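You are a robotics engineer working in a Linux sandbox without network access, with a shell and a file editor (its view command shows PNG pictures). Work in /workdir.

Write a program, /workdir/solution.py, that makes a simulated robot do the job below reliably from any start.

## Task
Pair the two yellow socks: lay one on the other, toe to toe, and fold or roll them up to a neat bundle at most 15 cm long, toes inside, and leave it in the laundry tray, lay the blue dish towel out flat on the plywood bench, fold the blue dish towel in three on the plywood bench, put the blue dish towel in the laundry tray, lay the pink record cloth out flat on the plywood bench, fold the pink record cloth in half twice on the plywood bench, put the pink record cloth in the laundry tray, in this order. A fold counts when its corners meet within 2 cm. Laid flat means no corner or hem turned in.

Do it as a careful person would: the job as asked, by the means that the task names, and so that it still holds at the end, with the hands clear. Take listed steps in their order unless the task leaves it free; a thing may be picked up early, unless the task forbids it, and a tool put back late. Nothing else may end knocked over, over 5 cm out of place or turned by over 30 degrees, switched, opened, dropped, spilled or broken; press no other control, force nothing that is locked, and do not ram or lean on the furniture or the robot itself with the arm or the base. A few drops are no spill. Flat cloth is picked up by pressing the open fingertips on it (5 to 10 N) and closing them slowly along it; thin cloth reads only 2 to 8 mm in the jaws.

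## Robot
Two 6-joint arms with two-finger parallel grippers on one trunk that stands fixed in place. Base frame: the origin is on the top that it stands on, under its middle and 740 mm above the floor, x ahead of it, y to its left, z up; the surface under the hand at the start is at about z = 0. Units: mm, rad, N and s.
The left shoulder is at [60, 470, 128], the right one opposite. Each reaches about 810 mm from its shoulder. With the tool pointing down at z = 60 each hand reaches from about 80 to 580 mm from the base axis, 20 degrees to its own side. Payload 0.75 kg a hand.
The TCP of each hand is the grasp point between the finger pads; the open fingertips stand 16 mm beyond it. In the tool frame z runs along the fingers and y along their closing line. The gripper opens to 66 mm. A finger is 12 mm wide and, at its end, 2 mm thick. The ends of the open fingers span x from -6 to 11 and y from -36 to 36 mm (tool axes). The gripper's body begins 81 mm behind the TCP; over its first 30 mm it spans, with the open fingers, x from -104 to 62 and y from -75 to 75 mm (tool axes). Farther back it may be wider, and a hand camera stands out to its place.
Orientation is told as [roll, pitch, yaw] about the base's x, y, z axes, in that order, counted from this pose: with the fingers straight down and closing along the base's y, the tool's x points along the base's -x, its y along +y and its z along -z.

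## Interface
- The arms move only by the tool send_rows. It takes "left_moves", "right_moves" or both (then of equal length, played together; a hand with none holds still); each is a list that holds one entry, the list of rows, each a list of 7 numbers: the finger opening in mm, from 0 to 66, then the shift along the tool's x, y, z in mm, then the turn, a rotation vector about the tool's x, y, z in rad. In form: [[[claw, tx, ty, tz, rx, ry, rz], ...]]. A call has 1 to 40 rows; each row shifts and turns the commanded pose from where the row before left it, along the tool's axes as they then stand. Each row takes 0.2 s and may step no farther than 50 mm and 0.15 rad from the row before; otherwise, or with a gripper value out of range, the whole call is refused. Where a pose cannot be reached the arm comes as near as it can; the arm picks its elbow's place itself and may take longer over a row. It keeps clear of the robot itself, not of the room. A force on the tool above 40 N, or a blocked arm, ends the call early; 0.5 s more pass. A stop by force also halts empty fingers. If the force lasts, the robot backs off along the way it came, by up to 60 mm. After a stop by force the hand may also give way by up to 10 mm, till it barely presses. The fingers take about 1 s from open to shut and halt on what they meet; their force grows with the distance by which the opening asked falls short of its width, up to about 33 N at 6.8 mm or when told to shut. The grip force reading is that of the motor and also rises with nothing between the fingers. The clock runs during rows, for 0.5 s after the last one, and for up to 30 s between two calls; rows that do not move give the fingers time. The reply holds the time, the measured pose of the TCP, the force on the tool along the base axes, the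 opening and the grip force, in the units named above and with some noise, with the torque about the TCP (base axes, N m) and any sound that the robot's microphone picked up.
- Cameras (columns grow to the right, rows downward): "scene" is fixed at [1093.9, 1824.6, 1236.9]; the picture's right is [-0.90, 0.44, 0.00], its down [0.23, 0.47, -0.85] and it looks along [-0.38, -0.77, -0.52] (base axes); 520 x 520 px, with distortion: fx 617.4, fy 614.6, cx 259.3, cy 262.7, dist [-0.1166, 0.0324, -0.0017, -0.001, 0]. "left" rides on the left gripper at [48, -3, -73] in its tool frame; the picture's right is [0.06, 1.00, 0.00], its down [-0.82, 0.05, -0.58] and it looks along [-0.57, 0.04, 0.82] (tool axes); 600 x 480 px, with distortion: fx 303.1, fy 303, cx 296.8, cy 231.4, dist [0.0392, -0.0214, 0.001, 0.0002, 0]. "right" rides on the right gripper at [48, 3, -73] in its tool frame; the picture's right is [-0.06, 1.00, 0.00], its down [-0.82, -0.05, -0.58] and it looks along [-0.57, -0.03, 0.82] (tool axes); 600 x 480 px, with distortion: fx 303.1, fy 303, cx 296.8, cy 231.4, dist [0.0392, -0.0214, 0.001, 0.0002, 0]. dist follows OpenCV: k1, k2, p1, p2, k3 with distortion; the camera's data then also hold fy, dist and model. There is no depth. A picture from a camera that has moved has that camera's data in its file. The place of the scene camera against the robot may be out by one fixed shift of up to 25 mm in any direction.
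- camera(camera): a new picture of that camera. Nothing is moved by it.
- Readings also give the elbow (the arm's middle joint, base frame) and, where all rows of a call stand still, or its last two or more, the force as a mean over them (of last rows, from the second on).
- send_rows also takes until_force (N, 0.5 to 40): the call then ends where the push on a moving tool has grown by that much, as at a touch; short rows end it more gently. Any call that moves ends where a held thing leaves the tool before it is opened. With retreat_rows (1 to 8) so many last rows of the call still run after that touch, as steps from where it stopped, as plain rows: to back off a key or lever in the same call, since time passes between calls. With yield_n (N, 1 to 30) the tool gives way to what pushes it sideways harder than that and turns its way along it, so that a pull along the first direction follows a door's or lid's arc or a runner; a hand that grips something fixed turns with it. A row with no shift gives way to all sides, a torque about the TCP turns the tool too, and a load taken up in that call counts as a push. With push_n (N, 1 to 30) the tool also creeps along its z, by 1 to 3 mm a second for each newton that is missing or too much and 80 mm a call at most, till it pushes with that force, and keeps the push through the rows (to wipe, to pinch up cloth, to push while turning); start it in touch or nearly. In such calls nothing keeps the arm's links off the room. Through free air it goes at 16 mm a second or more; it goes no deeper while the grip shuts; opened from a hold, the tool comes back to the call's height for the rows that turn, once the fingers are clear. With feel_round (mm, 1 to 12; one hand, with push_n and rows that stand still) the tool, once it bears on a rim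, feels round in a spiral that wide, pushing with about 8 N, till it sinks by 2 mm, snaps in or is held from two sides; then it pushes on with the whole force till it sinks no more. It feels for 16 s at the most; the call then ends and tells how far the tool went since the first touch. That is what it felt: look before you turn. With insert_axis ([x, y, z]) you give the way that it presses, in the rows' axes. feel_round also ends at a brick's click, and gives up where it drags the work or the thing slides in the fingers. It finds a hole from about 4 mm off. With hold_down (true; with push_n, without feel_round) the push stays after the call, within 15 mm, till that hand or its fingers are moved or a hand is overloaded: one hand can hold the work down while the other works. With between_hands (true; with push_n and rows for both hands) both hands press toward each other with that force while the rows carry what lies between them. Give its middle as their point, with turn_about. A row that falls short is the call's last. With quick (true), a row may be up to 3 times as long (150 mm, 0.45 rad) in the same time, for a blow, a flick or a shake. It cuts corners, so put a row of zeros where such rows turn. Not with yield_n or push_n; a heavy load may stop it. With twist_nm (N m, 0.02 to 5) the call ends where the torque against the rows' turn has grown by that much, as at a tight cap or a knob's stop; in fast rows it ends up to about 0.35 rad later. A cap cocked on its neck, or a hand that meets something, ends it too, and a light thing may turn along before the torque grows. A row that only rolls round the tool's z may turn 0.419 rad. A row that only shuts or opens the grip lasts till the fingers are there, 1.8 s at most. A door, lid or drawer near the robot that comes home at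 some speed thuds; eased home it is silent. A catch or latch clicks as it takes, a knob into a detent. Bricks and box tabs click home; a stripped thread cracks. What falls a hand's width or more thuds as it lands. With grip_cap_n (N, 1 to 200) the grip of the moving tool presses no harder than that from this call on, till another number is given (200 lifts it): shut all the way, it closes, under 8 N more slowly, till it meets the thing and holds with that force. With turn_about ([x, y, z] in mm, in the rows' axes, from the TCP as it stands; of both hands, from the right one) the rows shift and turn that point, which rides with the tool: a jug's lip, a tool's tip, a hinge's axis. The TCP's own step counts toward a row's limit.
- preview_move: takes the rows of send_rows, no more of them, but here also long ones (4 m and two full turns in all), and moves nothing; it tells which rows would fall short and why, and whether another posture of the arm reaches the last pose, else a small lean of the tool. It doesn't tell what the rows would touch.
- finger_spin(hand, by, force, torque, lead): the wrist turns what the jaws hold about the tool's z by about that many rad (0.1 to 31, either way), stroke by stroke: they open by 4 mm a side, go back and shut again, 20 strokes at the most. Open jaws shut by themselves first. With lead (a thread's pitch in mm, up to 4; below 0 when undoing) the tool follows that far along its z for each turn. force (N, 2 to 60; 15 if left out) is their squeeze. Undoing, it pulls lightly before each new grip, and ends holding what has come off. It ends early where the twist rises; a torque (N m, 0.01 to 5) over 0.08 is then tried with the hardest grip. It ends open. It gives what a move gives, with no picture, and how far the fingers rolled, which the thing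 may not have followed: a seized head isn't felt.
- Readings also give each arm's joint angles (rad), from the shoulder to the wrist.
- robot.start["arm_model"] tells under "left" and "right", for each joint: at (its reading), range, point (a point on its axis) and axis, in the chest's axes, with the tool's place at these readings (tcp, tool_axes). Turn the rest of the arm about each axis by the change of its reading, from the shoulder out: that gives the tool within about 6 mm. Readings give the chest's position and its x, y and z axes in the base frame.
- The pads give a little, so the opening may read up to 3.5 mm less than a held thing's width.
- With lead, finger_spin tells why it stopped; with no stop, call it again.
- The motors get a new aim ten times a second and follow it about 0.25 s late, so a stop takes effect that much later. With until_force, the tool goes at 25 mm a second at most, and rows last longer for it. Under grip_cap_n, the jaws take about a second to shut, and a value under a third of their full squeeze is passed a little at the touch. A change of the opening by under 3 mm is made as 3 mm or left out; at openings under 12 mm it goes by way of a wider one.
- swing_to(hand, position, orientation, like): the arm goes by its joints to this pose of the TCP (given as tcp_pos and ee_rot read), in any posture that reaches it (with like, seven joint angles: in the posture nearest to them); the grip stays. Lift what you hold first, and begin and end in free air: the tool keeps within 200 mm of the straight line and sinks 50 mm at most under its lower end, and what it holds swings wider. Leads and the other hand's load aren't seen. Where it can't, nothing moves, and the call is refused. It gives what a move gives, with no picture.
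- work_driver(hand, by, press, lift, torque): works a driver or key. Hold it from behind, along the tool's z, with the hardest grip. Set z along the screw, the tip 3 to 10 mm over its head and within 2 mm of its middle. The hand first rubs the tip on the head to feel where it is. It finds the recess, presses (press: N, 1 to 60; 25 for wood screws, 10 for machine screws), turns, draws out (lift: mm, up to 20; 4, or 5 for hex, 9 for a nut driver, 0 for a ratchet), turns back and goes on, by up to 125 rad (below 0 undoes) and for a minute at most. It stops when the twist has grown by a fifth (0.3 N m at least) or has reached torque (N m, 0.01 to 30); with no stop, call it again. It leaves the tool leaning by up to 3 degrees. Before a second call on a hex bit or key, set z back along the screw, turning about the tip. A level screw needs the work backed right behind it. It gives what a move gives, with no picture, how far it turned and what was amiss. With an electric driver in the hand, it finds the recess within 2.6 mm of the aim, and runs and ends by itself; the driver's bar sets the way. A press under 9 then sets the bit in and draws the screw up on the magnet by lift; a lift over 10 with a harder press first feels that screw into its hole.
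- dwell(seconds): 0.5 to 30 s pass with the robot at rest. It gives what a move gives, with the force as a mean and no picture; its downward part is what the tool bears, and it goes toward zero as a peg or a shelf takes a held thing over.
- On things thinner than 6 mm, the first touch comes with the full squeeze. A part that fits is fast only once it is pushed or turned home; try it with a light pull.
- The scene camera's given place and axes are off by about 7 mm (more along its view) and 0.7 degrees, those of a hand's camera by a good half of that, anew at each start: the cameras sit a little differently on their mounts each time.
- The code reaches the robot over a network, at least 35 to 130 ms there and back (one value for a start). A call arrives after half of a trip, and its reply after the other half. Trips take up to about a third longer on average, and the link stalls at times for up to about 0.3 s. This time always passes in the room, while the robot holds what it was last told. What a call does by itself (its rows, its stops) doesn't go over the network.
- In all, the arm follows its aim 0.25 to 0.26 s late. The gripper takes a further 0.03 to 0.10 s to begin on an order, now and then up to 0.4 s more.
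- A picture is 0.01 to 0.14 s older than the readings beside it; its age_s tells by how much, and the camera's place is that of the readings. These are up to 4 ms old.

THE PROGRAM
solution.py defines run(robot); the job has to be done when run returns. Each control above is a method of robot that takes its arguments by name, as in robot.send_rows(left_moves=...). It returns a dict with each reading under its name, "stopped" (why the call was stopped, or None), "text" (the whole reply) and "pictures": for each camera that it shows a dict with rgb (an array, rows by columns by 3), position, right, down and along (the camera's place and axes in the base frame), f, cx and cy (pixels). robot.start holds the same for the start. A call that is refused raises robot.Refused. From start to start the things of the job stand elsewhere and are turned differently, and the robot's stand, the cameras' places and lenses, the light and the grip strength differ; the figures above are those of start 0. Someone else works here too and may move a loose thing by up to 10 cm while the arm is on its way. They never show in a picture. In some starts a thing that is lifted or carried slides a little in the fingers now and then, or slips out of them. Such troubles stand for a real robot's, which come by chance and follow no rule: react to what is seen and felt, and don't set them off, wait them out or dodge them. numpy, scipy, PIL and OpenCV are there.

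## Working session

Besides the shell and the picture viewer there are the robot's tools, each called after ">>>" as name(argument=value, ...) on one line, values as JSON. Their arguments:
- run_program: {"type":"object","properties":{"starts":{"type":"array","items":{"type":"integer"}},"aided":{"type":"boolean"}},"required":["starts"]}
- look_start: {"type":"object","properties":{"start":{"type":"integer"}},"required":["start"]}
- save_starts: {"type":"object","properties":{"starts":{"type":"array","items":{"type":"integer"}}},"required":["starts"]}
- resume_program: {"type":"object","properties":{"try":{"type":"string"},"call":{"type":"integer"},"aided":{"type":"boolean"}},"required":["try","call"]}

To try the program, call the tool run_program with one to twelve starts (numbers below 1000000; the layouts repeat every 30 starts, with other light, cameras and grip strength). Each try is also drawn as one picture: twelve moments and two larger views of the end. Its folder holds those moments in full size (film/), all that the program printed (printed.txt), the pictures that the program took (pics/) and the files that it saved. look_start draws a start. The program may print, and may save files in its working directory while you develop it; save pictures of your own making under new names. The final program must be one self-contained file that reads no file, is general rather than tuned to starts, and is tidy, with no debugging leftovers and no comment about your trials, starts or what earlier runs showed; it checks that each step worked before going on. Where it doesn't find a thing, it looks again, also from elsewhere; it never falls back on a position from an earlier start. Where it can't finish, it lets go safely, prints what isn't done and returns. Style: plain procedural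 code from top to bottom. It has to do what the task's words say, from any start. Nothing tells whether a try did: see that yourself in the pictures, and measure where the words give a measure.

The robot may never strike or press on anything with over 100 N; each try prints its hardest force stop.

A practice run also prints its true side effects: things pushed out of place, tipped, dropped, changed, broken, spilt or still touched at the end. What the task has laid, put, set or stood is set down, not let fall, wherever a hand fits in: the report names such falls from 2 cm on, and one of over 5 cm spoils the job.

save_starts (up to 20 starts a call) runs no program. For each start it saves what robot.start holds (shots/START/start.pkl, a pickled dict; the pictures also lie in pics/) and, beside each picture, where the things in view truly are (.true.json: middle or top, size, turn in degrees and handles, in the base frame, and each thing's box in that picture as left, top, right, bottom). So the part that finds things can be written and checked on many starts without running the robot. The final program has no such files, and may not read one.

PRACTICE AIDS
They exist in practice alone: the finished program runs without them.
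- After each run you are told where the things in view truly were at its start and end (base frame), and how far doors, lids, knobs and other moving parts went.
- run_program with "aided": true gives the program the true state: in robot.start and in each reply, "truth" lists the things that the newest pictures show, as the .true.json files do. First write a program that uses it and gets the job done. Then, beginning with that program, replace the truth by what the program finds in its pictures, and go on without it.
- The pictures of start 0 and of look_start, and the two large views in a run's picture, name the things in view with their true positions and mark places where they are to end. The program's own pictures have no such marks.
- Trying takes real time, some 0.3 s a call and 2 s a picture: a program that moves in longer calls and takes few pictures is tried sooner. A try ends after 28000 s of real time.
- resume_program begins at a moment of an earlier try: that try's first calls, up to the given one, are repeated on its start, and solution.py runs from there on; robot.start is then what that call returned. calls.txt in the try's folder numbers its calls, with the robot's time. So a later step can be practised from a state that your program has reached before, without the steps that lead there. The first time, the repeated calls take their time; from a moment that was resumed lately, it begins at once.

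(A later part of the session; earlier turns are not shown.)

```bash
cd /workdir/dev; python3 seq.py 028 | cut -c1-800
```

```text
start109 0.22(v8) <trail> 0.51(v12) s417>451 <away 431> 0.61(v15) <away 245> 0.48(v19) <away 358> 0.46(v22) FORCE s194>212 <away 194> 0.92(v27) {369,386,275,267 28.4} 0.93(v31) {365,387,275,271 28.8} <away 242> 0.99(v36) {407,395,275,272 12.4} FOLD FORCE size[145.13_293.16]_fill_0.90 size[152.___295.99]_fill_0.90 DONE 343.8 0.21(v53) <trail> 0.30(v56) <trail> 0.30(v59) <trail> 0.38(v62) <toward 232> 

start110 0.28(v3) <trail> 0.41(v6) MISS <toward 220> 0.75(v10) <toward 228> 1.02(v14) {257,260,259,267 18.6} 1.00(v17) {250,258,259,265 14.4} <toward 232> 1.04(v21) {260,261,263,264 5.7} FOLD size[129.95_268.__]_fill_0.99 FOLD size[132._150.]_fill_0.93 size[141.19_242.02]_fill_0.86 GAVEUP 0.21(v40) <trail> 0.53(v44) s424>458 <away 438> 0.60(v47) <away 246> 0.54(v51) <away 363> 0.39(v54) FORCE s203>231 <away 211> 0.90(v59) {344,400,281,261 51.8} MISS 

start123 0.31(v3) <trail> 0.44(v6) <toward 225> 0.45(v10) <toward 225> 0.49(v14) <toward 217> 0.99(v18) {253,267,246,264 14.0} 1.04(v20) {262,262,265,264 10.1} <away 235> 1.03(v24) {257,259,266,263 8.8} FOLD size[130._276.]_fill_0.98 FOLD size[133.99_148.__]_fill_0.90 size[144.77_212.92]_fill_0.75 GAVEUP 0.22(v40) <trail> 0.47(v43) FORCE s309>356 <away 336> 0.46(v46) <away 235> 0.89(v50) {354,357,279,270 39.7} 0.89(v52) {360,355,277,276 39.2} <away 245> 

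start126 0.32(v3) <trail> 0.45(v6) <toward 219> 0.63(v9) <toward 226> 1.05(v12) {260,266,261,265 5.9} FOLD size[132.___267.87]_fill_1.00 FOLD size[131.98_197.56]_fill_0.84 GAVEUP 0.21(v24) <trail> 0.51(v27) s416>450 <away 430> 0.64(v31) <away 240> 1.01(v36) {411,407,273,274 9.2} FOLD size[141.82_279.1_]_fill_0.99 size[140.45_281.87]_fill_0.97 DONE 343.6 

start128 0.26(v3) <trail> 0.52(v7) <toward 228> 0.49(v11) FORCE s201>235 <away 215> 0.53(v14) <away 226> 0.47(v18) <trail> 0.43(v21) <toward 215> 0.98(v25) {230,266,263,262 31.5} 0.97(v28) {224,265,264,260 36.1} <toward 229> 1.03(v31) {260,263,269,263 16.6} 1.03(v34) {257,263,262,266 6.4} FOLD size[133.2__270.08]_fill_0.98 FOLD size[136.61_137.79]_fill_0.97 FORCE size[144.3__245.02]_fill_0.81 GAVEUP FORCE HIGH LOST 0.24(v52) <trail> 0.40(v55) FORCE s318>377 <away 357> 

start130 0.27(v3) <trail> 0.45(v6) <toward 222> 0.50(v10) <away 221> 0.52(v13) <away 222> 0.97(v17) {263,246,254,253 13.0} 0.99(v20) {257,258,258,255 8.4} FOLD size[130._266.]_fill_0.99 FOLD size[133.97_140.01]_fill_0.97 size[137.43_208.75]_fill_0.79 GAVEUP 0.23(v37) <trail> 0.41(v41) FORCE s332>384 <toward 364> 0.64(v45) <toward 371> 1.01(v50) {275,269,401,413 7.8} <away 241> 1.00(v55) {402,411,272,269 11.3} 1.01(v59) {407,411,275,270 8.4} FOLD size[138._276.]_fill_1.00 

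start131 0.29(v7) <trail> 0.55(v11) FORCE s159>193 <away 173> 0.97(v15) {248,263,260,254 34.7} 1.01(v18) {264,258,260,255 8.2} FOLD size[131.41_279.82]_fill_0.93 FOLD size[132.___149.61]_fill_0.94 FORCE size[140.49_244.52]_fill_0.77 GAVEUP HIGH LOST 0.21(v36) <trail> 0.43(v39) MISS FORCE s166>231 <away 211> 0.73(v43) <away 369> 1.00(v47) {274,269,408,405 12.2} <away 243> 1.00(v52) {403,404,275,271 11.4} 1.00(v56) {403,405,276,269 9.7} FOLD size[139.39_283.87]_fill_0.95 

start134 0.31(v4) <trail> 0.52(v7) s275>320 <away 300> 0.58(v10) MISS <away 225> 1.00(v14) {256,258,253,267 16.1} 1.01(v16) {254,260,255,267 12.0} MISS MISS FOLD size[172.23_271.34]_fill_0.82 size[172.23_271.34]_fill_0.82 GAVEUP MISS LOST 0.22(v24) <trail> 0.33(v28) <trail> 0.45(v32) s441>475 <away 455> 0.57(v35) <away 360> 0.91(v39) {257,271,408,350 53.9} <away 370> 0.99(v43) {273,261,419,392 23.6} <away 238> 0.94(v48) {404,394,286,234 47.8} MISS MISS MISS 0.96(v53) {396,405,276,259 42.4} 

start136 0.32(v3) <trail> 0.52(v6) <toward 224> 0.59(v9) <toward 228> 1.01(v13) {251,266,253,260 10.6} FOLD size[131.78_268.36]_fill_0.96 FOLD size[139.46_144.06]_fill_0.90 size[163.78_186.58]_fill_0.73 GAVEUP 0.21(v31) <trail> 0.38(v34) <trail> 0.46(v37) FORCE s168>244 <away 224> 0.85(v42) {404,307,283,260 92.8} <away 244> 1.00(v47) {407,410,270,273 11.7} 1.00(v50) {405,418,268,273 11.4} DOUBTED size[287.26_411.29]_fill_0.95 GAVEUP 

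start143 0.26(v3) <trail> 0.34(v6) <trail> 0.65(v10) <away 226> 1.01(v14) {259,255,259,263 7.7} FOLD size[132.06_266.64]_fill_0.99 FOLD size[140.47_152.31]_fill_0.89 FORCE size[129.48_253.49]_fill_0.65 GAVEUP FORCE FORCE FORCE FORCE FORCE 0.21(v32) <trail> 0.43(v35) <toward 368> 0.49(v40) <toward 362> 0.94(v45) {280,250,373,411 34.0} MISS <toward 365> 0.99(v50) {256,281,390,423 28.5} <away 242> 1.00(v55) {406,406,275,269 10.4} FOLD size[142.74_275.96]_fill_0.98 

start144 0.30(v3) <trail> 0.45(v6) s311>345 <away 325> 0.49(v9) FORCE s198>233 <away 213> 0.93(v13) {233,220,280,262 31.1} 1.04(v16) {248,266,274,265 13.4} FOLD size[132._278.]_fill_0.99 FOLD size[134.74_139.41]_fill_0.98 size[140.48_239.63]_fill_0.83 GAVEUP 0.22(v34) <trail> 0.42(v37) FORCE s307>370 <away 350> 0.43(v40) s210>297 <away 277> LOST 0.21(v44) <trail> 0.40(v48) s399>442 <away 422> 0.38(v51) <trail> 0.34(v54) <trail> 

start147 0.36(v4) <trail> 0.40(v7) <toward 225> 0.38(v11) FORCE s181>226 <toward 206> 0.76(v15) <away 228> 0.98(v19) {235,267,258,262 28.0} 0.98(v21) {247,254,260,259 7.5} FOLD size[131.94_290.45]_fill_0.91 FOLD size[133.65_143.2_]_fill_0.91 size[141.28_246.72]_fill_0.79 GAVEUP 0.19(v38) <trail> 0.48(v41) s447>481 <away 461> 0.53(v44) FORCE s199>208 <away 199> 0.86(v49) {389,356,270,262 38.0} 0.92(v51) {404,342,276,279 57.4} <away 241> 
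```

```bash
cd /workdir/dev; wc -l *.py; cat a_arm.py
```

```text
   254 a_arm.py
   139 b_cam.py
   196 b_cam2.py
    94 ba.py
    37 base0.py
    98 base1.py
    16 build.py
   495 c_hand.py
    68 cal2.py
    16 crop.py
   214 d_see.py
    51 dry.py
   282 e_cloth.py
     5 ed.py
   237 f_sock.py
    27 fl.py
    23 g_run.py
    19 lays.py
    11 mont.py
    25 mos.py
    27 off.py
   157 old_c_hand.py
   839 old_x4_solution.py
    26 ov.py
     9 ov2.py
     6 pk.py
    28 r1.py
    24 r2.py
    20 r3.py
    17 seq.py
    23 t1.py
    10 t10.py
    20 t11.py
    22 t12.py
    12 t13.py
    19 t14.py
    12 t15.py
    17 t16.py
    15 t17.py
    16 t18.py
    16 t19.py
    18 t2.py
    11 t20.py
    41 t21.py
    12 t22.py
    13 t3.py
    18 t4.py
    33 t5.py
    12 t6.py
    15 t7.py
    16 t8.py
    18 t9.py
    23 tips.py
    22 views.py
    29 x1.py
     2 x10.py
    39 x2.py
   104 x3.py
   151 x4.py
    19 x5.py
    16 x6.py
    15 x7.py
     8 x8.py
    26 x9.py
    49 x_common.py
    32 z_dev.py
  4384 total
from itertools import permutations, product

import numpy as np
import cv2
from scipy import ndimage
from scipy.spatial.transform import Rotation

# ---------------------------------------------------------------- the arms

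HANDS = ('left', 'right')
SIDE = {'left': 1.0, 'right': -1.0}
UPPER_ARM, ELBOW_BEND, FOREARM, HAND = 305.94, 0.1974, 300.0, 199.7
DOWN = np.diag([-1.0, 1.0, -1.0])
TIP = np.array([3.0, 0.0, 16.0])
OPEN = 66.0

S = {}


class GiveUp(Exception):
    """A step cannot be finished."""


def vec(*values):
    return np.array(values, float)


def norm(v):
    return float(np.linalg.norm(v))


def unit(v):
    return np.asarray(v, float) / (norm(v) + 1e-9)


def heading(angle):
    return vec(np.cos(angle), np.sin(angle))


def angle_of(v):
    return float(np.arctan2(v[1], v[0]))


def across(v):
    return vec(-v[1], v[0])


def cross(a, b):
    return a[..., 0] * b[..., 1] - a[..., 1] * b[..., 0]


def wrap(angle):
    return (angle + np.pi) % (2 * np.pi) - np.pi


def turned(v, angle):
    return rot_z(angle)[:2, :2] @ v


def rot_z(a):
    c, s = np.cos(a), np.sin(a)
    return np.array([[c, -s, 0], [s, c, 0], [0, 0, 1.0]])


def rot_y(a):
    c, s = np.cos(a), np.sin(a)
    return np.array([[c, 0, s], [0, 1.0, 0], [-s, 0, c]])


def rot_vec(v):
    return cv2.Rodrigues(np.asarray(v, float))[0]


def forward(hand, q):
    """Place and axes of the TCP for six joint angles."""
    turn = rot_z(q[0])
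    fore = turn @ rot_y(q[1] + q[2])
    axes = fore @ rot_z(q[3]) @ rot_y(q[4]) @ rot_z(q[5])
    upper = (turn @ rot_y(q[1] + ELBOW_BEND))[:, 2]
    return S['shoulder'][hand] + UPPER_ARM * upper + FOREARM * fore[:, 2] + HAND * axes[:, 2], axes


def inverse(hand, tcp, axes):
    """Joint angles for a TCP pose, or None where the wrist is out of reach."""
    w = tcp - HAND * axes[:, 2] - S['shoulder'][hand]
    d = norm(w)
    if not 100 < d < UPPER_ARM + FOREARM - 2:
        return None
    turn, slope = np.arctan2(w[1], w[0]), np.arctan2(np.hypot(w[0], w[1]), w[2])
    lift = slope - np.arccos((UPPER_ARM ** 2 + d * d - FOREARM ** 2) / (2 * UPPER_ARM * d)) - ELBOW_BEND
    fore = slope + np.arccos((FOREARM ** 2 + d * d - UPPER_ARM ** 2) / (2 * FOREARM * d))
    m = (rot_z(turn) @ rot_y(fore)).T @ axes
    return vec(turn, lift, fore - lift, np.arctan2(m[1, 2], m[0, 2]),
               np.arccos(np.clip(m[2, 2], -1, 1)), np.arctan2(m[2, 1], -m[2, 0]))


def joint_readings(hand):
    q = np.array(S['last'][hand + '_joint angles'], float)[[0, 1, 3, 4, 5, 6]]
    q[[0, 3, 5]] *= -SIDE[hand]
    return q


def read_pose(hand):
    last = S['last']
    return vec(*last[hand + '_tcp_pos']), Rotation.from_euler('xyz', last[hand + '_ee_rot']).as_matrix() @ DOWN


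# A pose is [x, y, z, yaw, lean x, lean y]: where the fingertips are, which way the hand's camera
# faces, and how far (rad) the fingers tilt from straight down toward +x and +y.

def pose(xy, z, yaw, lean=(0, 0)):
    return vec(xy[0], xy[1], z, yaw, lean[0], lean[1])


def raised(p, z):
    return pose(p, z, p[3], p[4:])


def shifted(p, by):
    return pose(p[:2] + by, p[2], p[3], p[4:])


def frame_of(p):
    axes = rot_vec([p[5], -p[4], 0]) @ rot_z(p[3]) @ DOWN
    return p[:3] - axes @ TIP, axes


def backed(p, by):
    """A pose drawn back along the fingers."""
    return p - np.r_[by * frame_of(p)[1][:, 2], 0, 0, 0]


def pose_of(hand, tcp, axes):
    z = axes[:, 2]
    lean = unit(z[:2]) * np.arccos(np.clip(-z[2], -1, 1))
    level = rot_vec([lean[1], -lean[0], 0]).T @ axes
    tip = tcp + axes @ TIP
    out = bearing(hand, tip)
    return pose(tip, tip[2], out + wrap(angle_of(-level[:, 0]) - out), lean)


def bearing(hand, xy):
    """The direction from a hand's shoulder to a place."""
    return angle_of(np.asarray(xy[:2]) - S['shoulder'][hand][:2])


def distance(hand, xy):
    return norm(np.asarray(xy[:2]) - S['shoulder'][hand][:2])


def motor_angles(hand, p):
    """What the motors must read for the fingertips to be truly at a pose; None if they cannot."""
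    q = inverse(hand, *frame_of(p))
    if q is None:
        return None
    q = q - S['error'][hand][:6]
    fits = -1.7 < q[1] < 1.2 and 0.45 < q[2] < 3.0 and abs(q[3]) < 1.6 and 0.15 < q[4] < 2.16 and abs(q[5]) < 3.02
    return q if fits else None


def within_reach(hand, p, way, most=1.5):
    """The pose with as little further lean along `way` as brings it in reach, or None."""
    for extra in np.arange(0, most, 0.03):
        trial = p + np.r_[0, 0, 0, 0, way * extra]
        if motor_angles(hand, trial) is not None:
            return trial
    return None


def where(hand):
    """The true pose of the fingertips, from the motors and the calibration."""
    return pose_of(hand, *forward(hand, joint_readings(hand) + S['error'][hand][:6]))


def motor_frame(hand, p):
    """What the TCP must read for the fingertips to be at a pose, leaning more or turning less if need be; else None."""
    out = bearing(hand, p)
    for way in (1, -1):
        for limit in (2.9, 2.6, 2.3):
            near = within_reach(hand, pose(p, p[2], out + np.clip(p[3] - out, -limit, limit), p[4:]), way * heading(out))
            if near is not None:
                return forward(hand, motor_angles(hand, near))
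    return None


def step_between(a, b):
    return np.r_[a[1].T @ (b[0] - a[0]), cv2.Rodrigues(a[1].T @ b[1])[0].ravel()]


def split(a, b, parts):
    """The step from one frame to another, as so many rows."""
    turn = step_between(a, b)[3:] / parts
    frames = [(a[0] + (b[0] - a[0]) * k / parts, a[1] @ rot_vec(turn * k)) for k in range(parts + 1)]
    return [step_between(u, v) for u, v in zip(frames, frames[1:])]


def move(*legs, **options):
    """Plays legs one after the other; returns False if they are out of reach or the robot stopped on the way.

    A leg is a dict: under a hand's name its next pose, 'grip' the openings by hand,
    'speed' in mm/s and 'rows' the least number of rows.
    """
    hands = [h for h in HANDS if any(h in leg or h in leg.get('grip', {}) for leg in legs)]
    if any(leg.get('speed', 0) > 245 for leg in legs):
        options['quick'] = True
    longest, widest = (148, 0.44) if 'quick' in options else (49, 0.147)
    rows = {h: [] for h in hands}
    aim, sent, grip = dict(S['aim']), dict(S['sent']), dict(S['grip'])
    for leg in legs:
        goal = {h: leg.get(h, aim[h]) for h in hands}
        opening = {h: leg.get('grip', {}).get(h, grip[h]) for h in hands}
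        way = max(norm(goal[h][:3] - aim[h][:3]) for h in hands)
        turn = max(norm(goal[h][3:] - aim[h][3:]) for h in hands)
        count = int(max(leg.get('rows', 1), np.ceil(way / (0.2 * leg.get('speed', 230))), np.ceil(1.1 * turn / widest)))
        for share in np.arange(1, count + 1) / count:
            frame = {h: motor_frame(h, aim[h] + share * (goal[h] - aim[h])) if h in leg else sent[h] for h in hands}
            if None in frame.values():
                log('RES unreachable', aim, goal)  #DEV
                return False
            steps = [step_between(sent[h], frame[h]) for h in hands]
            parts = 1 + int(max(max(norm(s[:3]) / longest, norm(s[3:]) / widest) for s in steps))
            for h in hands:
                width = grip[h] + share * (opening[h] - grip[h])
                rows[h] += [np.round(np.r_[width, s], 6).tolist() for s in split(sent[h], frame[h], parts)]
                sent[h] = frame[h]
        aim.update(goal)
        grip.update(opening)
    for first in range(0, len(rows[hands[0]]), 40):
        S['last'] = S['robot'].send_rows(**{h + '_moves': [rows[h][first:first + 40]] for h in hands}, **options)
        trace_move(hands, sent, len(rows[hands[0]]))  #DEV
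        if S['last']['stopped'] or 'out of reach' in S['last']['text']:
            for h in hands:
                take_stock(h, 0 in (S['grip'][h], grip[h]))
            return False
    S['aim'], S['sent'], S['grip'] = aim, sent, grip
    return True


def take_stock(hand, told_to_shut=False):
    """Starts the bookkeeping of commands anew from the readings."""
    S['aim'][hand], S['sent'][hand] = where(hand), read_pose(hand)
    opening = S['last'][hand + '_opening']
    S['grip'][hand] = 0.0 if told_to_shut and opening < 24 else float(np.clip(opening, 0.1, OPEN))


def begin(robot):
    S.clear()
    S.update(robot=robot, last=robot.start, aim={}, sent={}, grip={}, doubted=False,
             floor=dict.fromkeys(HANDS, 2.0), roll=dict.fromkeys(HANDS, 0.0), error={h: np.zeros(12) for h in HANDS})
    chest = vec(*robot.start['chest position'])
    S['shoulder'] = {h: chest + robot.start['arm_model'][h]['point'][1] for h in HANDS}
    for hand in HANDS:
        take_stock(hand)
```

```bash
cd /workdir/dev; cat c_hand.py
```

```text
# ---------------------------------------------------------------- going places and looking

SURVEY = [(0.15, -0.15, 1.45, 0, 1.85, 0.15), (0.2, -0.5, 2.0, 0, 1.2, -0.3), (0.7, 0.1, 1.5, 0, 1.55, 0.6),
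          (0.5, 0.1, 0.9, 0, 2.1, -0.8), (0.85, 0.15, 0.65, 0, 2.05, 0), (0.6, 0.35, 0.9, 0, 1.9, 0.9),
          (0.6, 0.12, 0.92, 0.7, 1.87, 0.98)]
FAST, REACH = 480, 715


def other(hand):
    return HANDS[1 - HANDS.index(hand)]


def posture(hand, q):
    """The pose for joint angles of the right arm, mirrored for the left."""
    return pose_of(hand, *forward(hand, np.array(q) * ([-1, 1, 1, -1, 1, -1] if hand == 'left' else 1)))


def rest(hand):
    return pose((270, SIDE[hand] * 440), 260, -SIDE[hand] * 0.3)


def travel(goals, opening=OPEN):
    """Takes empty hands up and over to their poses, another hand out of the way; returns whether they got there."""
    goals = dict(goals)
    for hand in HANDS:
        if hand not in goals and norm(S['aim'][hand][:2] - goals[other(hand)][:2]) < 420:
            goals[hand] = rest(hand)
    for attempt in range(4):
        up = {h: raised(S['aim'][h], 110) for h in goals if S['aim'][h][2] < 100 and norm((S['aim'][h] - goals[h])[:2]) > 60}
        legs = [{**up, 'speed': 350}] if up else []
        if attempt > 1:
            legs.append({h: rest(h) for h in HANDS})
        if move(*legs, {**goals, 'grip': dict.fromkeys(goals, opening), 'speed': FAST}, {'rows': 1}):
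            return True
    log('RES travel failed', goals)  #DEV
    return False


def look(goals):
    travel(goals)
    pics = [snap(h) for h in goals]
    keep('look', pics)  #DEV
    return pics


def survey():
    """Pictures of the whole bench, from poses that differ enough to calibrate on."""
    pics = []
    for q in SURVEY:
        travel({h: posture(h, q) for h in HANDS})
        pics += [snap(h) for h in HANDS]
    return pics


def overview(y=0.0):
    """Pictures of a strip of the bench, 40 cm wide and from front to back."""
    return look({h: pose((370, y + SIDE[h] * 215), 340, -SIDE[h] * np.pi / 2, (0.08, -SIDE[h] * 0.17)) for h in HANDS})


def look_at(xy):
    """A picture of a place from above, by the nearer hand."""
    hand = min(HANDS, key=lambda h: distance(h, xy))
    out = bearing(hand, xy)
    xy = S['shoulder'][hand][:2] + np.clip(distance(hand, xy), 260, 800) * heading(out)
    for lean in np.arange(0, 1.3, 0.05):
        goal = pose(xy - (35 + 320 * np.sin(lean)) * heading(out), 320 * np.cos(lean), out, lean * heading(out))
        goal[0] = max(goal[0], 170)
        if motor_angles(hand, goal) is not None:
            break
    return look({hand: goal})


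def find(colour, pics, height=2.0, most=1):
    """The largest patches of a colour; takes more pictures till they are found and seen all round."""
    for attempt in range(6):
        found = patches(pics, colour, height)[:most]
        if not found or found[0]['area'] < 6000:
            pics = survey()
            continue
        hidden = [(s['line'][~s['seen']], s['centre']) for s in found if (~s['seen']).sum() > 8]
        if not hidden or attempt > 3:
            keep('find', pics)  #DEV
            return found
        points, centre = hidden[0]
        first = points[np.random.default_rng(attempt).integers(len(points))]
        place = points[np.linalg.norm(points - first, axis=1) < 120].mean(0)
        pics = pics + look_at(place + 40 * unit(place - centre))
    raise GiveUp('nothing %s is to be seen' % colour)


def tray_pictures():
    """Pictures of both halves of the tray."""
    centre = in_tray(-50, 0)
    return [look({'left': pose(centre + vec(0, 55 * way), 360, way * np.pi / 2, (0.12, 0))})[0] for way in (1, -1)]


def find_tray(pics):
    for attempt in range(3):
        tray = fit_tray(pics)
        if tray:
            S['tray'] = tray
            return
        pics = survey()
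    raise GiveUp('the laundry tray is not to be seen')


# ---------------------------------------------------------------- where and how to stand on a cloth

# A grip is the place where one fingertip stands on the cloth, and the way from the cloth's edge to that place.
DEPTH, INSET, PIN, RIM_GAP = 35.0, 16.0, 26.0, 24.0


def stance(hand, xy, yaw, lean=(0, 0), facing=0.0):
    """A pose on the bench, in reach, with the closing line level and as nearly square to `yaw` as can be.

    Of the two ways round it takes the one nearer to `facing`, and of `lean` the part that keeps the line level.
    """
    out = bearing(hand, xy)
    xy = S['shoulder'][hand][:2] + np.clip(distance(hand, xy), 150, REACH) * heading(out)
    spare = (18 + 18 * max(np.sin(out - yaw), 0)) * heading(out)
    for share in np.linspace(1, 0, 11):
        ahead = out + share * wrap(2 * (yaw - out)) / 2
        way, behind = heading(ahead), out + wrap(ahead + np.pi - out)
        turn = behind if np.cos(ahead - facing) < 0 and abs(behind - out) < 2.6 else ahead
        found = within_reach(hand, pose(xy + spare, 0, turn, way * (way @ lean)), way, 1 - 0.25 * share - way @ lean)
        if found is not None:
            break
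    else:
        found = pose(xy + spare, 0, out)
    return raised(shifted(found, -spare), TRAY_FLOOR * (beyond_rim(xy, S['tray']) < 0))


def lean_for(gap):
    """How far two hands lean toward each other, so that their bodies stay clear at this distance."""
    return float(np.clip(0.18 + (215 - gap) / 190, 0.18, 0.7))


def stances(grips, turns=None):
    """The poses for grips, such that the hands can go on to turn by so much."""
    poses = {}
    for hand, (at, inward) in grips.items():
        span = grips.get(other(hand), grips[hand])[0] - at
        facing = (bearing(hand, at) - SIDE[hand] - turns[hand]) / 2 if turns else S['aim'][hand][3]
        poses[hand] = stance(hand, at, angle_of(inward) + np.pi / 2, lean_for(norm(span)) * unit(span), facing)
    return poses


def wrist_gap(grips, turn):
    """How far the two wrists stay apart while they look at these grips."""
    left, right = (backed(p, 300) for p in stances(grips, dict.fromkeys(HANDS, turn)).values())
    return norm((left - right)[:2])


def clears_rim(grip, opening=OPEN):
    gaps = beyond_rim(grip[0] - np.outer([0, opening], grip[1]), S['tray'])
    return gaps.min() > RIM_GAP or gaps.max() < -RIM_GAP


def off_rim(grip, opening=OPEN):
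    """The grip, moved deeper into the cloth where a finger would meet the tray's rim; None if that is no help."""
    deeper = [(grip[0] + more * grip[1], grip[1]) for more in range(0, 50, 4)]
    return next((g for g in deeper if clears_rim(g, opening)), None)


def effort(hand, grip):
    """How awkward a grip is for a hand: nought in easy reach, infinite out of reach."""
    at, inward = grip
    if distance(hand, at) > REACH or not clears_rim(grip, 56):
        return np.inf
    p = stance(hand, at, angle_of(inward) + np.pi / 2)
    cramped = max(0, 220 - distance(hand, at)) / 30 + max(0, 150 - at[0]) / 15
    return norm(p[4:]) + 5 * abs(heading(p[3]) @ inward) + cramped


def handier(grip):
    return min(HANDS, key=lambda h: (effort(h, grip) + distance(h, grip[0]) / 1000, distance(h, grip[0])))


def moved_to(hand, xy, z, turn=0.0):
    """A hand's present pose, moved to a place and turned as far as its wrist allows."""
    out = bearing(hand, xy)
    return pose(xy, z, out + np.clip(S['aim'][hand][3] + turn - out, -2.7, 2.7))


# ---------------------------------------------------------------- pinching and stroking

# A try at a pinch: how much the closing line is tilted, how much farther in it is set, and how hard it is pressed.
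TRIES = [(0.0, 0, 7), (0.04, 6, 10), (-0.035, 10, 10)]


def holds(hand):
    return S['grip'][hand] == 0 and S['last'][hand + '_opening'] > 0.4


def press(targets, above, force=7):
    """Sets the fingertips down on their places with a light force; returns False if they met something higher."""
    move({**{h: raised(p, above + S['floor'][h]) for h, p in targets.items()}, 'speed': 300})
    aims = {h: shifted(p, (p - where(h))[:2] - 3 * heading(bearing(h, p))) for h, p in targets.items()}
    depth = {h: S['floor'][h] + targets[h][2] - 2.5 - force / 2 for h in targets}
    for attempt in range(6):
        move({**{h: raised(aims[h], depth[h]) for h in targets}, 'speed': 100}, {'rows': 1})
        light = [h for h in targets if S['last'][h + '_contact_force'][2] < force]
        if not light:
            break
        for h in light:
            depth[h] -= 4
    heights = {h: where(h)[2] - p[2] for h, p in targets.items()}
    if max(heights.values()) > 27:
        log('RES high', heights)  #DEV
        return False
    S['floor'].update({h: float(np.clip(z, -10, 8)) for h, z in heights.items()})
    return True


def levelled(hand, p):
    """A pose, tilted along its closing line by what the hand has been found to need for both fingertips to touch."""
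    return tilted(p, S['roll'][hand] * across(heading(p[3])))


def jaw(pin, way, opening, pile):
    """The pose with one fingertip on a pile of this height at `pin`, and the other on the bench behind it."""
    opening = max(opening, 1.7 * pile, 11 * (pile > 0))
    tilt = np.arcsin(pile / (opening + 1e-9))
    return raised(tilted(shifted(pin, -opening / 2 * np.cos(tilt) * way), tilt * way), pin[2] + pile / 2)


def sweep_up(pins, ways, opening, top, pile, force):
    """Sets one finger of each hand on its pin and sweeps the cloth up against it with the other, along `ways`."""
    starts = {h: jaw(p, ways[h], opening, pile) for h, p in pins.items()}
    above = {h: raised(p, top + 60) for h, p in starts.items()}
    if not (move({**above, 'grip': dict.fromkeys(pins, opening), 'speed': FAST}) and press(starts, top + 16, force)):
        return False
    info = {h: f"err={(where(h) - starts[h])[:2].round(0)} z={where(h)[2]:.0f} F={S['last'][h + '_contact_force'][2]}" for h in pins}  #DEV
    legs = [{**{h: S['aim'][h] - starts[h] + jaw(p, ways[h], width, pile) for h, p in pins.items()},
             'grip': dict.fromkeys(pins, width)} for width in np.linspace(opening, 0, 7 + int(pile / 3))[1:]]
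    lifted = {h: raised(jaw(shifted(p, 15 * ways[h]), ways[h], 0, pile), p[2] + S['floor'][h] + pile + 30) for h, p in pins.items()}
    lift = {**lifted, 'speed': 70}, {'rows': 1}
    if not move(*legs, {'rows': 2}, *lift):
        move({'grip': dict.fromkeys(pins, 0)}, *lift)
    log('RES pinch', opening, force, pile, {h: info[h] + f" -> {state(h)} lean={pins[h][4:]} roll={S['roll'][h]:.3f}" for h in pins})  #DEV
    return True


def pinch(shape, targets, inward, opening, top, pile, tries):
    """Pinches a thing at the targets; a hand that comes up empty makes the next of the tries."""
    closing = {h: across(heading(p[3])) for h, p in targets.items()}
    sense = {h: np.sign(closing[h] @ inward[h]) for h in targets}
    empty = list(targets)
    for tilt, inset, force in tries:
        trials = {}
        for hand in empty:
            p, along = levelled(hand, targets[hand]), heading(targets[hand][3])
            p = shifted(p, inset * along * np.sign(along @ (shape['centre'] - p[:2])))
            trials[hand] = tilted(p, tilt * sense[hand] * closing[hand])
        if not sweep_up(trials, {h: sense[h] * closing[h] for h in empty}, opening, top, pile, force):
            break
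        for hand in filter(holds, empty):
            S['roll'][hand] = float(np.clip(S['roll'][hand] + 0.5 * tilt * sense[hand] * (top == 0), -0.05, 0.05))
        empty = [h for h in targets if not holds(h)]
        if not empty:
            return True
    return False


def sight(shape, poses, grips):
    """By hand, how far a close look along the fingers shows a thing's outline from where it was; None if it has moved."""
    pics = look({h: backed(p, 150) for h, p in poses.items()})
    drifts = {pic['hand']: drift(shape, pic, grips[pic['hand']][0]) for pic in pics}
    S['doubted'] = not S['doubted'] and any(d is None for d in drifts.values())
    if S['doubted']: log('RES doubted')  #DEV
    return None if S['doubted'] else {h: vec(0, 0) if d is None else d for h, d in drifts.items()}


def take(shape, grips, turns, opening=52, top=0, pile=0.0, tries=TRIES):
    """Looks closely once more and pinches a thing; returns what the look showed if every hand has it, else None.

    `top` is how high it may stand, `pile` how thick its layers are when pressed.
    """
    targets = stances(grips, turns)
    drifts = sight(shape, {h: raised(p, top) for h, p in targets.items()}, grips)
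    if drifts:
        targets = {h: shifted(p, drifts[h]) for h, p in targets.items()}
        if pinch(shape, targets, {h: grips[h][1] for h in grips}, opening, top, pile, tries):
            return drifts
        put_down(grips)
    return None


def tilted(p, by):
    return p + np.r_[0, 0, 0, 0, by]


def stroke(grips, top=0):
    """Pins cloth with one finger and opens the other outward over it, which lays a curled hem or corner down."""
    grips = {h: off_rim(grip) for h, grip in grips.items() if off_rim(grip) and distance(h, grip[0]) < REACH}
    starts = {h: tilted(levelled(h, p), -0.03 * grips[h][1]) for h, p in stances(grips).items()}
    if grips and travel({h: raised(p, top + 60) for h, p in starts.items()}, 4) and press(starts, top + 22):
        ends = {h: raised(shifted(S['aim'][h], -31 * grips[h][1]), S['aim'][h][2] + 1) for h in grips}
        move({**ends, 'grip': dict.fromkeys(grips, OPEN), 'rows': 7}, {'rows': 1},
             {**{h: raised(p, top + 60) for h, p in ends.items()}, 'speed': 150})


# ---------------------------------------------------------------- carrying and letting go

def carry(*legs):
    """Moves with cloth in the hands; returns False as soon as a hand has lost it or cannot go on."""
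    hands = [h for h in HANDS if any(h in leg for leg in legs)]
    for attempt in range(4):
        if not all(holds(h) for h in hands):
            break
        if move(*legs):
            return all(holds(h) for h in hands)
        gaps = [sum(norm(leg[h][:3] - S['aim'][h][:3]) for h in hands if h in leg) or np.inf for leg in legs]
        legs = legs[int(np.argmin(gaps)):]
    log('RES lost', {h: state(h) for h in hands})  #DEV
    return False


def let_go(hands, opening, brush=None):
    """Opens the fingers and draws them off upward, aslant as far as they are tilted along their closing line.

    With a way to `brush` they first pass low over what they held, so that a hem cannot fall back on the cloth.
    """
    low, above = {}, {}
    for hand in hands:
        p, closing = S['aim'][hand], across(heading(S['aim'][hand][3]))
        aslant = closing * (closing @ p[4:])
        if brush is not None:
            low[hand] = p = tilted(raised(shifted(p, 48 * brush), p[2] + 13), -aslant)
        above[hand] = raised(shifted(p, -55 * aslant * (brush is None)), p[2] + 60)
    for attempt in range(3):
        if move({'grip': dict.fromkeys(hands, opening)}, *[{**low, 'speed': 100}] * bool(low), {**above, 'speed': 200}):
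            break


def put_down(hands):
    """Lowers whatever the hands still hold where they are, and lets go."""
    low = {h: raised(S['aim'][h], min(S['aim'][h][2], 45)) for h in hands if holds(h)}
    if low:
        move({**low, 'speed': 150})
    let_go(hands, 50)


def set_down(legs, places, opening, brush=None):
    """Carries cloth along the legs and the last bit down to its places, making up for the sag of the arms, and lets go."""
    if carry(*legs):
        sag = {h: np.r_[(where(h) - S['aim'][h])[:3], 0, 0, 0] for h in places}
        if carry({**{h: raised(p, p[2] + S['floor'][h]) - sag[h] for h, p in places.items()}, 'speed': 100}):
            log('RES down', {h: (where(h) - p)[:3].round(0) for h, p in places.items()})  #DEV
            if D.get('peek'): peek('down', places)  #DEV
            let_go(places, opening, brush)
            return True
    put_down(places)
    return False


def hoist(goals):
    """The legs that take held cloth to the poses, rising first; two hands keep their distance while they turn."""
    legs = []
    for share, rise in ((0.1, 0.45), (0.35, 0.85), (0.68, 1), (1, 1)):
        leg = {h: S['aim'][h] + vec(share, share, rise, share, share, share) * (p - S['aim'][h]) for h, p in goals.items()}
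        if len(leg) == 2:
            before, span, after = ((poses['left'] - poses['right'])[:2] for poses in (S['aim'], leg, goals))
            short = (1 - share) * norm(before) + share * norm(after) - norm(span)
            leg = {h: shifted(p, SIDE[h] * short / 2 * unit(span)) for h, p in leg.items()}
        legs.append({**leg, 'speed': 330})
    return legs


def hand_gap():
    return norm((S['aim']['left'] - S['aim']['right'])[:2])


def stretch(most):
    """Draws the hands apart till the cloth between them is taut; returns the distance at which it just is."""
    def apart(by):
        return {h: shifted(S['aim'][h], vec(0, SIDE[h] * by / 2)) for h in HANDS}
    gap = hand_gap()
    # The first bit takes up the friction of the joints, which would pass for the pull of the cloth.
    move({**apart(14), 'speed': 40})
    f0 = [S['last'][h + '_contact_force'][1] for h in HANDS]  #DEV
    move(apart(max(most - gap, 20)), until_force=5)
    log('RES stretch', round(gap), round(hand_gap()), f0, [S['last'][h + '_contact_force'][1] for h in HANDS], [state(h) for h in HANDS], str(S['last']['stopped'])[:30])  #DEV
    return max(gap, hand_gap() - 20)


def spread(places, run, hang, opening=26, brush=None):
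    """Lets held cloth hang, then lays it out by sinking along `run` to the places, and lets go."""
    def stage(share, z):
        return {h: raised(shifted(p, (share - 1) * run), p[2] + z) for h, p in places.items()}
    legs = [{'rows': 2}, stage(0.24, 0.93 * hang), stage(0.57, 0.6 * hang),
            stage(1 - 35 / norm(run), min(48, 0.4 * hang)), stage(1 - 10 / norm(run), 18)]
    return set_down(hoist(stage(0, hang + 35)) + legs, places, opening, brush)


def leaning_back(hand, p, way):
    """A pose with the fingers pointing back against `way` as far as can be, so that a hem let go falls forward."""
    trials = (tilted(p, -lean * way) for lean in np.arange(0.6, 0, -0.05))
    return next((t for t in trials if motor_angles(hand, raised(t, 40)) is not None and motor_angles(hand, t) is not None), p)


def flip(places, opening=26):
    """Folds the held edge over to the places, along a path on which the cloth hangs without pulling."""
    starts = S['aim']
    half = np.mean([norm((places[h] - starts[h])[:2]) for h in places]) / 2
    legs = [{**{h: raised(starts[h] + share * (p - starts[h]), p[2] + 18 + rise * half) for h, p in places.items()}, 'speed': 170}
            for share, rise in ((0.12, 0.25), (0.36, 0.64), (0.5, 0.7), (0.66, 0.58), (0.95, 0.05))]
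    return set_down(legs, places, opening)


# ---------------------------------------------------------------- taking hold of a heap or a pile

def tip_grip(shape, tip):
    body = GRID[shape['mask']]
    inward = unit(body[np.linalg.norm(body - tip, axis=1) < 55].mean(0) - tip)
    return tip + (DEPTH + 3) * inward, inward


def middle_grips(shape):
    """Grips round about the middle of a patch."""
    room = ndimage.distance_transform_edt(shape['mask'])
    middle = GRID[np.unravel_index((room - np.linalg.norm(GRID - shape['centre'], axis=-1) / 20).argmax(), room.shape)]
    return [(middle + 25 * heading(a), heading(a)) for a in np.arange(8) * np.pi / 4]


def best_tip(shape, hands, shun=()):
    """The hand and the grip for the tip that juts out most, and lies far from the places to shun."""
    far = np.linalg.norm(shape['line'] - shape['centre'], axis=1)
    corners, options = corners_of(shape), [(-8, grip) for grip in middle_grips(shape)]
    for i in np.nonzero(far == ndimage.maximum_filter1d(far, 31, mode='wrap'))[0]:
        grip = tip_grip(shape, shape['line'][i])
        flaw = min([c['flaw'] for c in corners if norm(c['at'] - shape['line'][i]) < 15] + [8])
        options.append((far[i] / 30 - flaw / 4 + min([norm(grip[0] - p) for p in shun], default=0) / 60, off_rim(grip) or grip))
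    others = ndimage.binary_dilation(shape['all'] & ~shape['mask'], iterations=7)
    options = [(effort(hand, grip) + 4 * rank - gain + 5 * others[cell_of(grip[0] - 58 * grip[1])], hand, grip)
               for gain, grip in options for rank, hand in enumerate(hands)]
    cost, hand, grip = min(options, key=lambda option: option[0])
    if cost == np.inf:
        raise GiveUp('the %s thing lies out of reach' % shape['colour'])
    return hand, grip


def trail(shape, hand, grip, goal, run, hang):
    """Lifts a thing by one grip and draws it out over the bench, the held tip first."""
    way = unit(run)
    turn = wrap(angle_of(-way) - angle_of(grip[1]))
    log('RES trail', hand, grip, goal)  #DEV
    if not (take(shape, {hand: grip}, {hand: turn}, 58, top=30) and spread({hand: moved_to(hand, goal, 8, turn)}, run, hang, 30)):
        return False
    behind = goal - 15 * way, -way
    stroke({hand if effort(hand, behind) < 1 else handier(behind): behind}, 10)
    return True


def end_grip(shape, way, depth):
    """A grip in the middle of the end from which `way` leads into a folded thing, and the length behind it."""
    inward, body = axis_of(shape, way), GRID[shape['mask']]
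    along = body @ inward
    middle = body[along < along.min() + 2 * depth].mean(0)
    along = along[np.abs(cross(body - middle, inward)) < 12]
    return (middle + (along.min() + depth - middle @ inward) * inward, inward), np.ptp(along) - depth


def put_in_tray(shape, out, side, pile, depth):
    """Takes a folded thing by its left end and lays it in the tray; returns it anew."""
    find_tray(tray_pictures())
    way, thick = S['tray']['side'], pile > 10
    for attempt in range(4):
        grip, behind = end_grip(shape, vec(0, -1), depth)
        turn = wrap(angle_of(-way) - angle_of(grip[1]))
        if take(shape, {'left': grip}, {'left': turn}, min(depth + 20, OPEN), 45 if thick else 15, pile):
            break
        shape = find(shape['colour'], look_at(shape['centre']), shape['height'])[0]
    else:
        return shape
    peek('scooped', ['left']); note('scooped', shape['colour'].replace('yellow', 'sock'))  #DEV
    goal = in_tray(out, side) + (behind - depth) / 2 * way
    place = leaning_back('left', moved_to('left', goal, TRAY_FLOOR + 12 + pile / 2, turn), way)
    if thick:
        spread({'left': place}, 110 * way, behind + 20, 60)
    else:
        # A folded cloth is drawn over the rim, since its layers would part if it hung.
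        rim = in_tray(out, -TRAY_SIZE[1] / 2)
        path = (rim - 60 * way, 85), (rim + 35 * way, 85), (goal - 15 * way, 36)
        set_down([{'left': pose(xy, z, place[3], place[4:]), 'speed': 150} for xy, z in path], {'left': place}, 56)
    peek('released', ['left'])  #DEV
    pics = tray_pictures()
    find_tray(pics)
    return find(shape['colour'], pics, shape['height'] + TRAY_FLOOR)[0]


def lies_in_tray(shape):
    return beyond_rim(shape['line'], S['tray']).max() < 6
```

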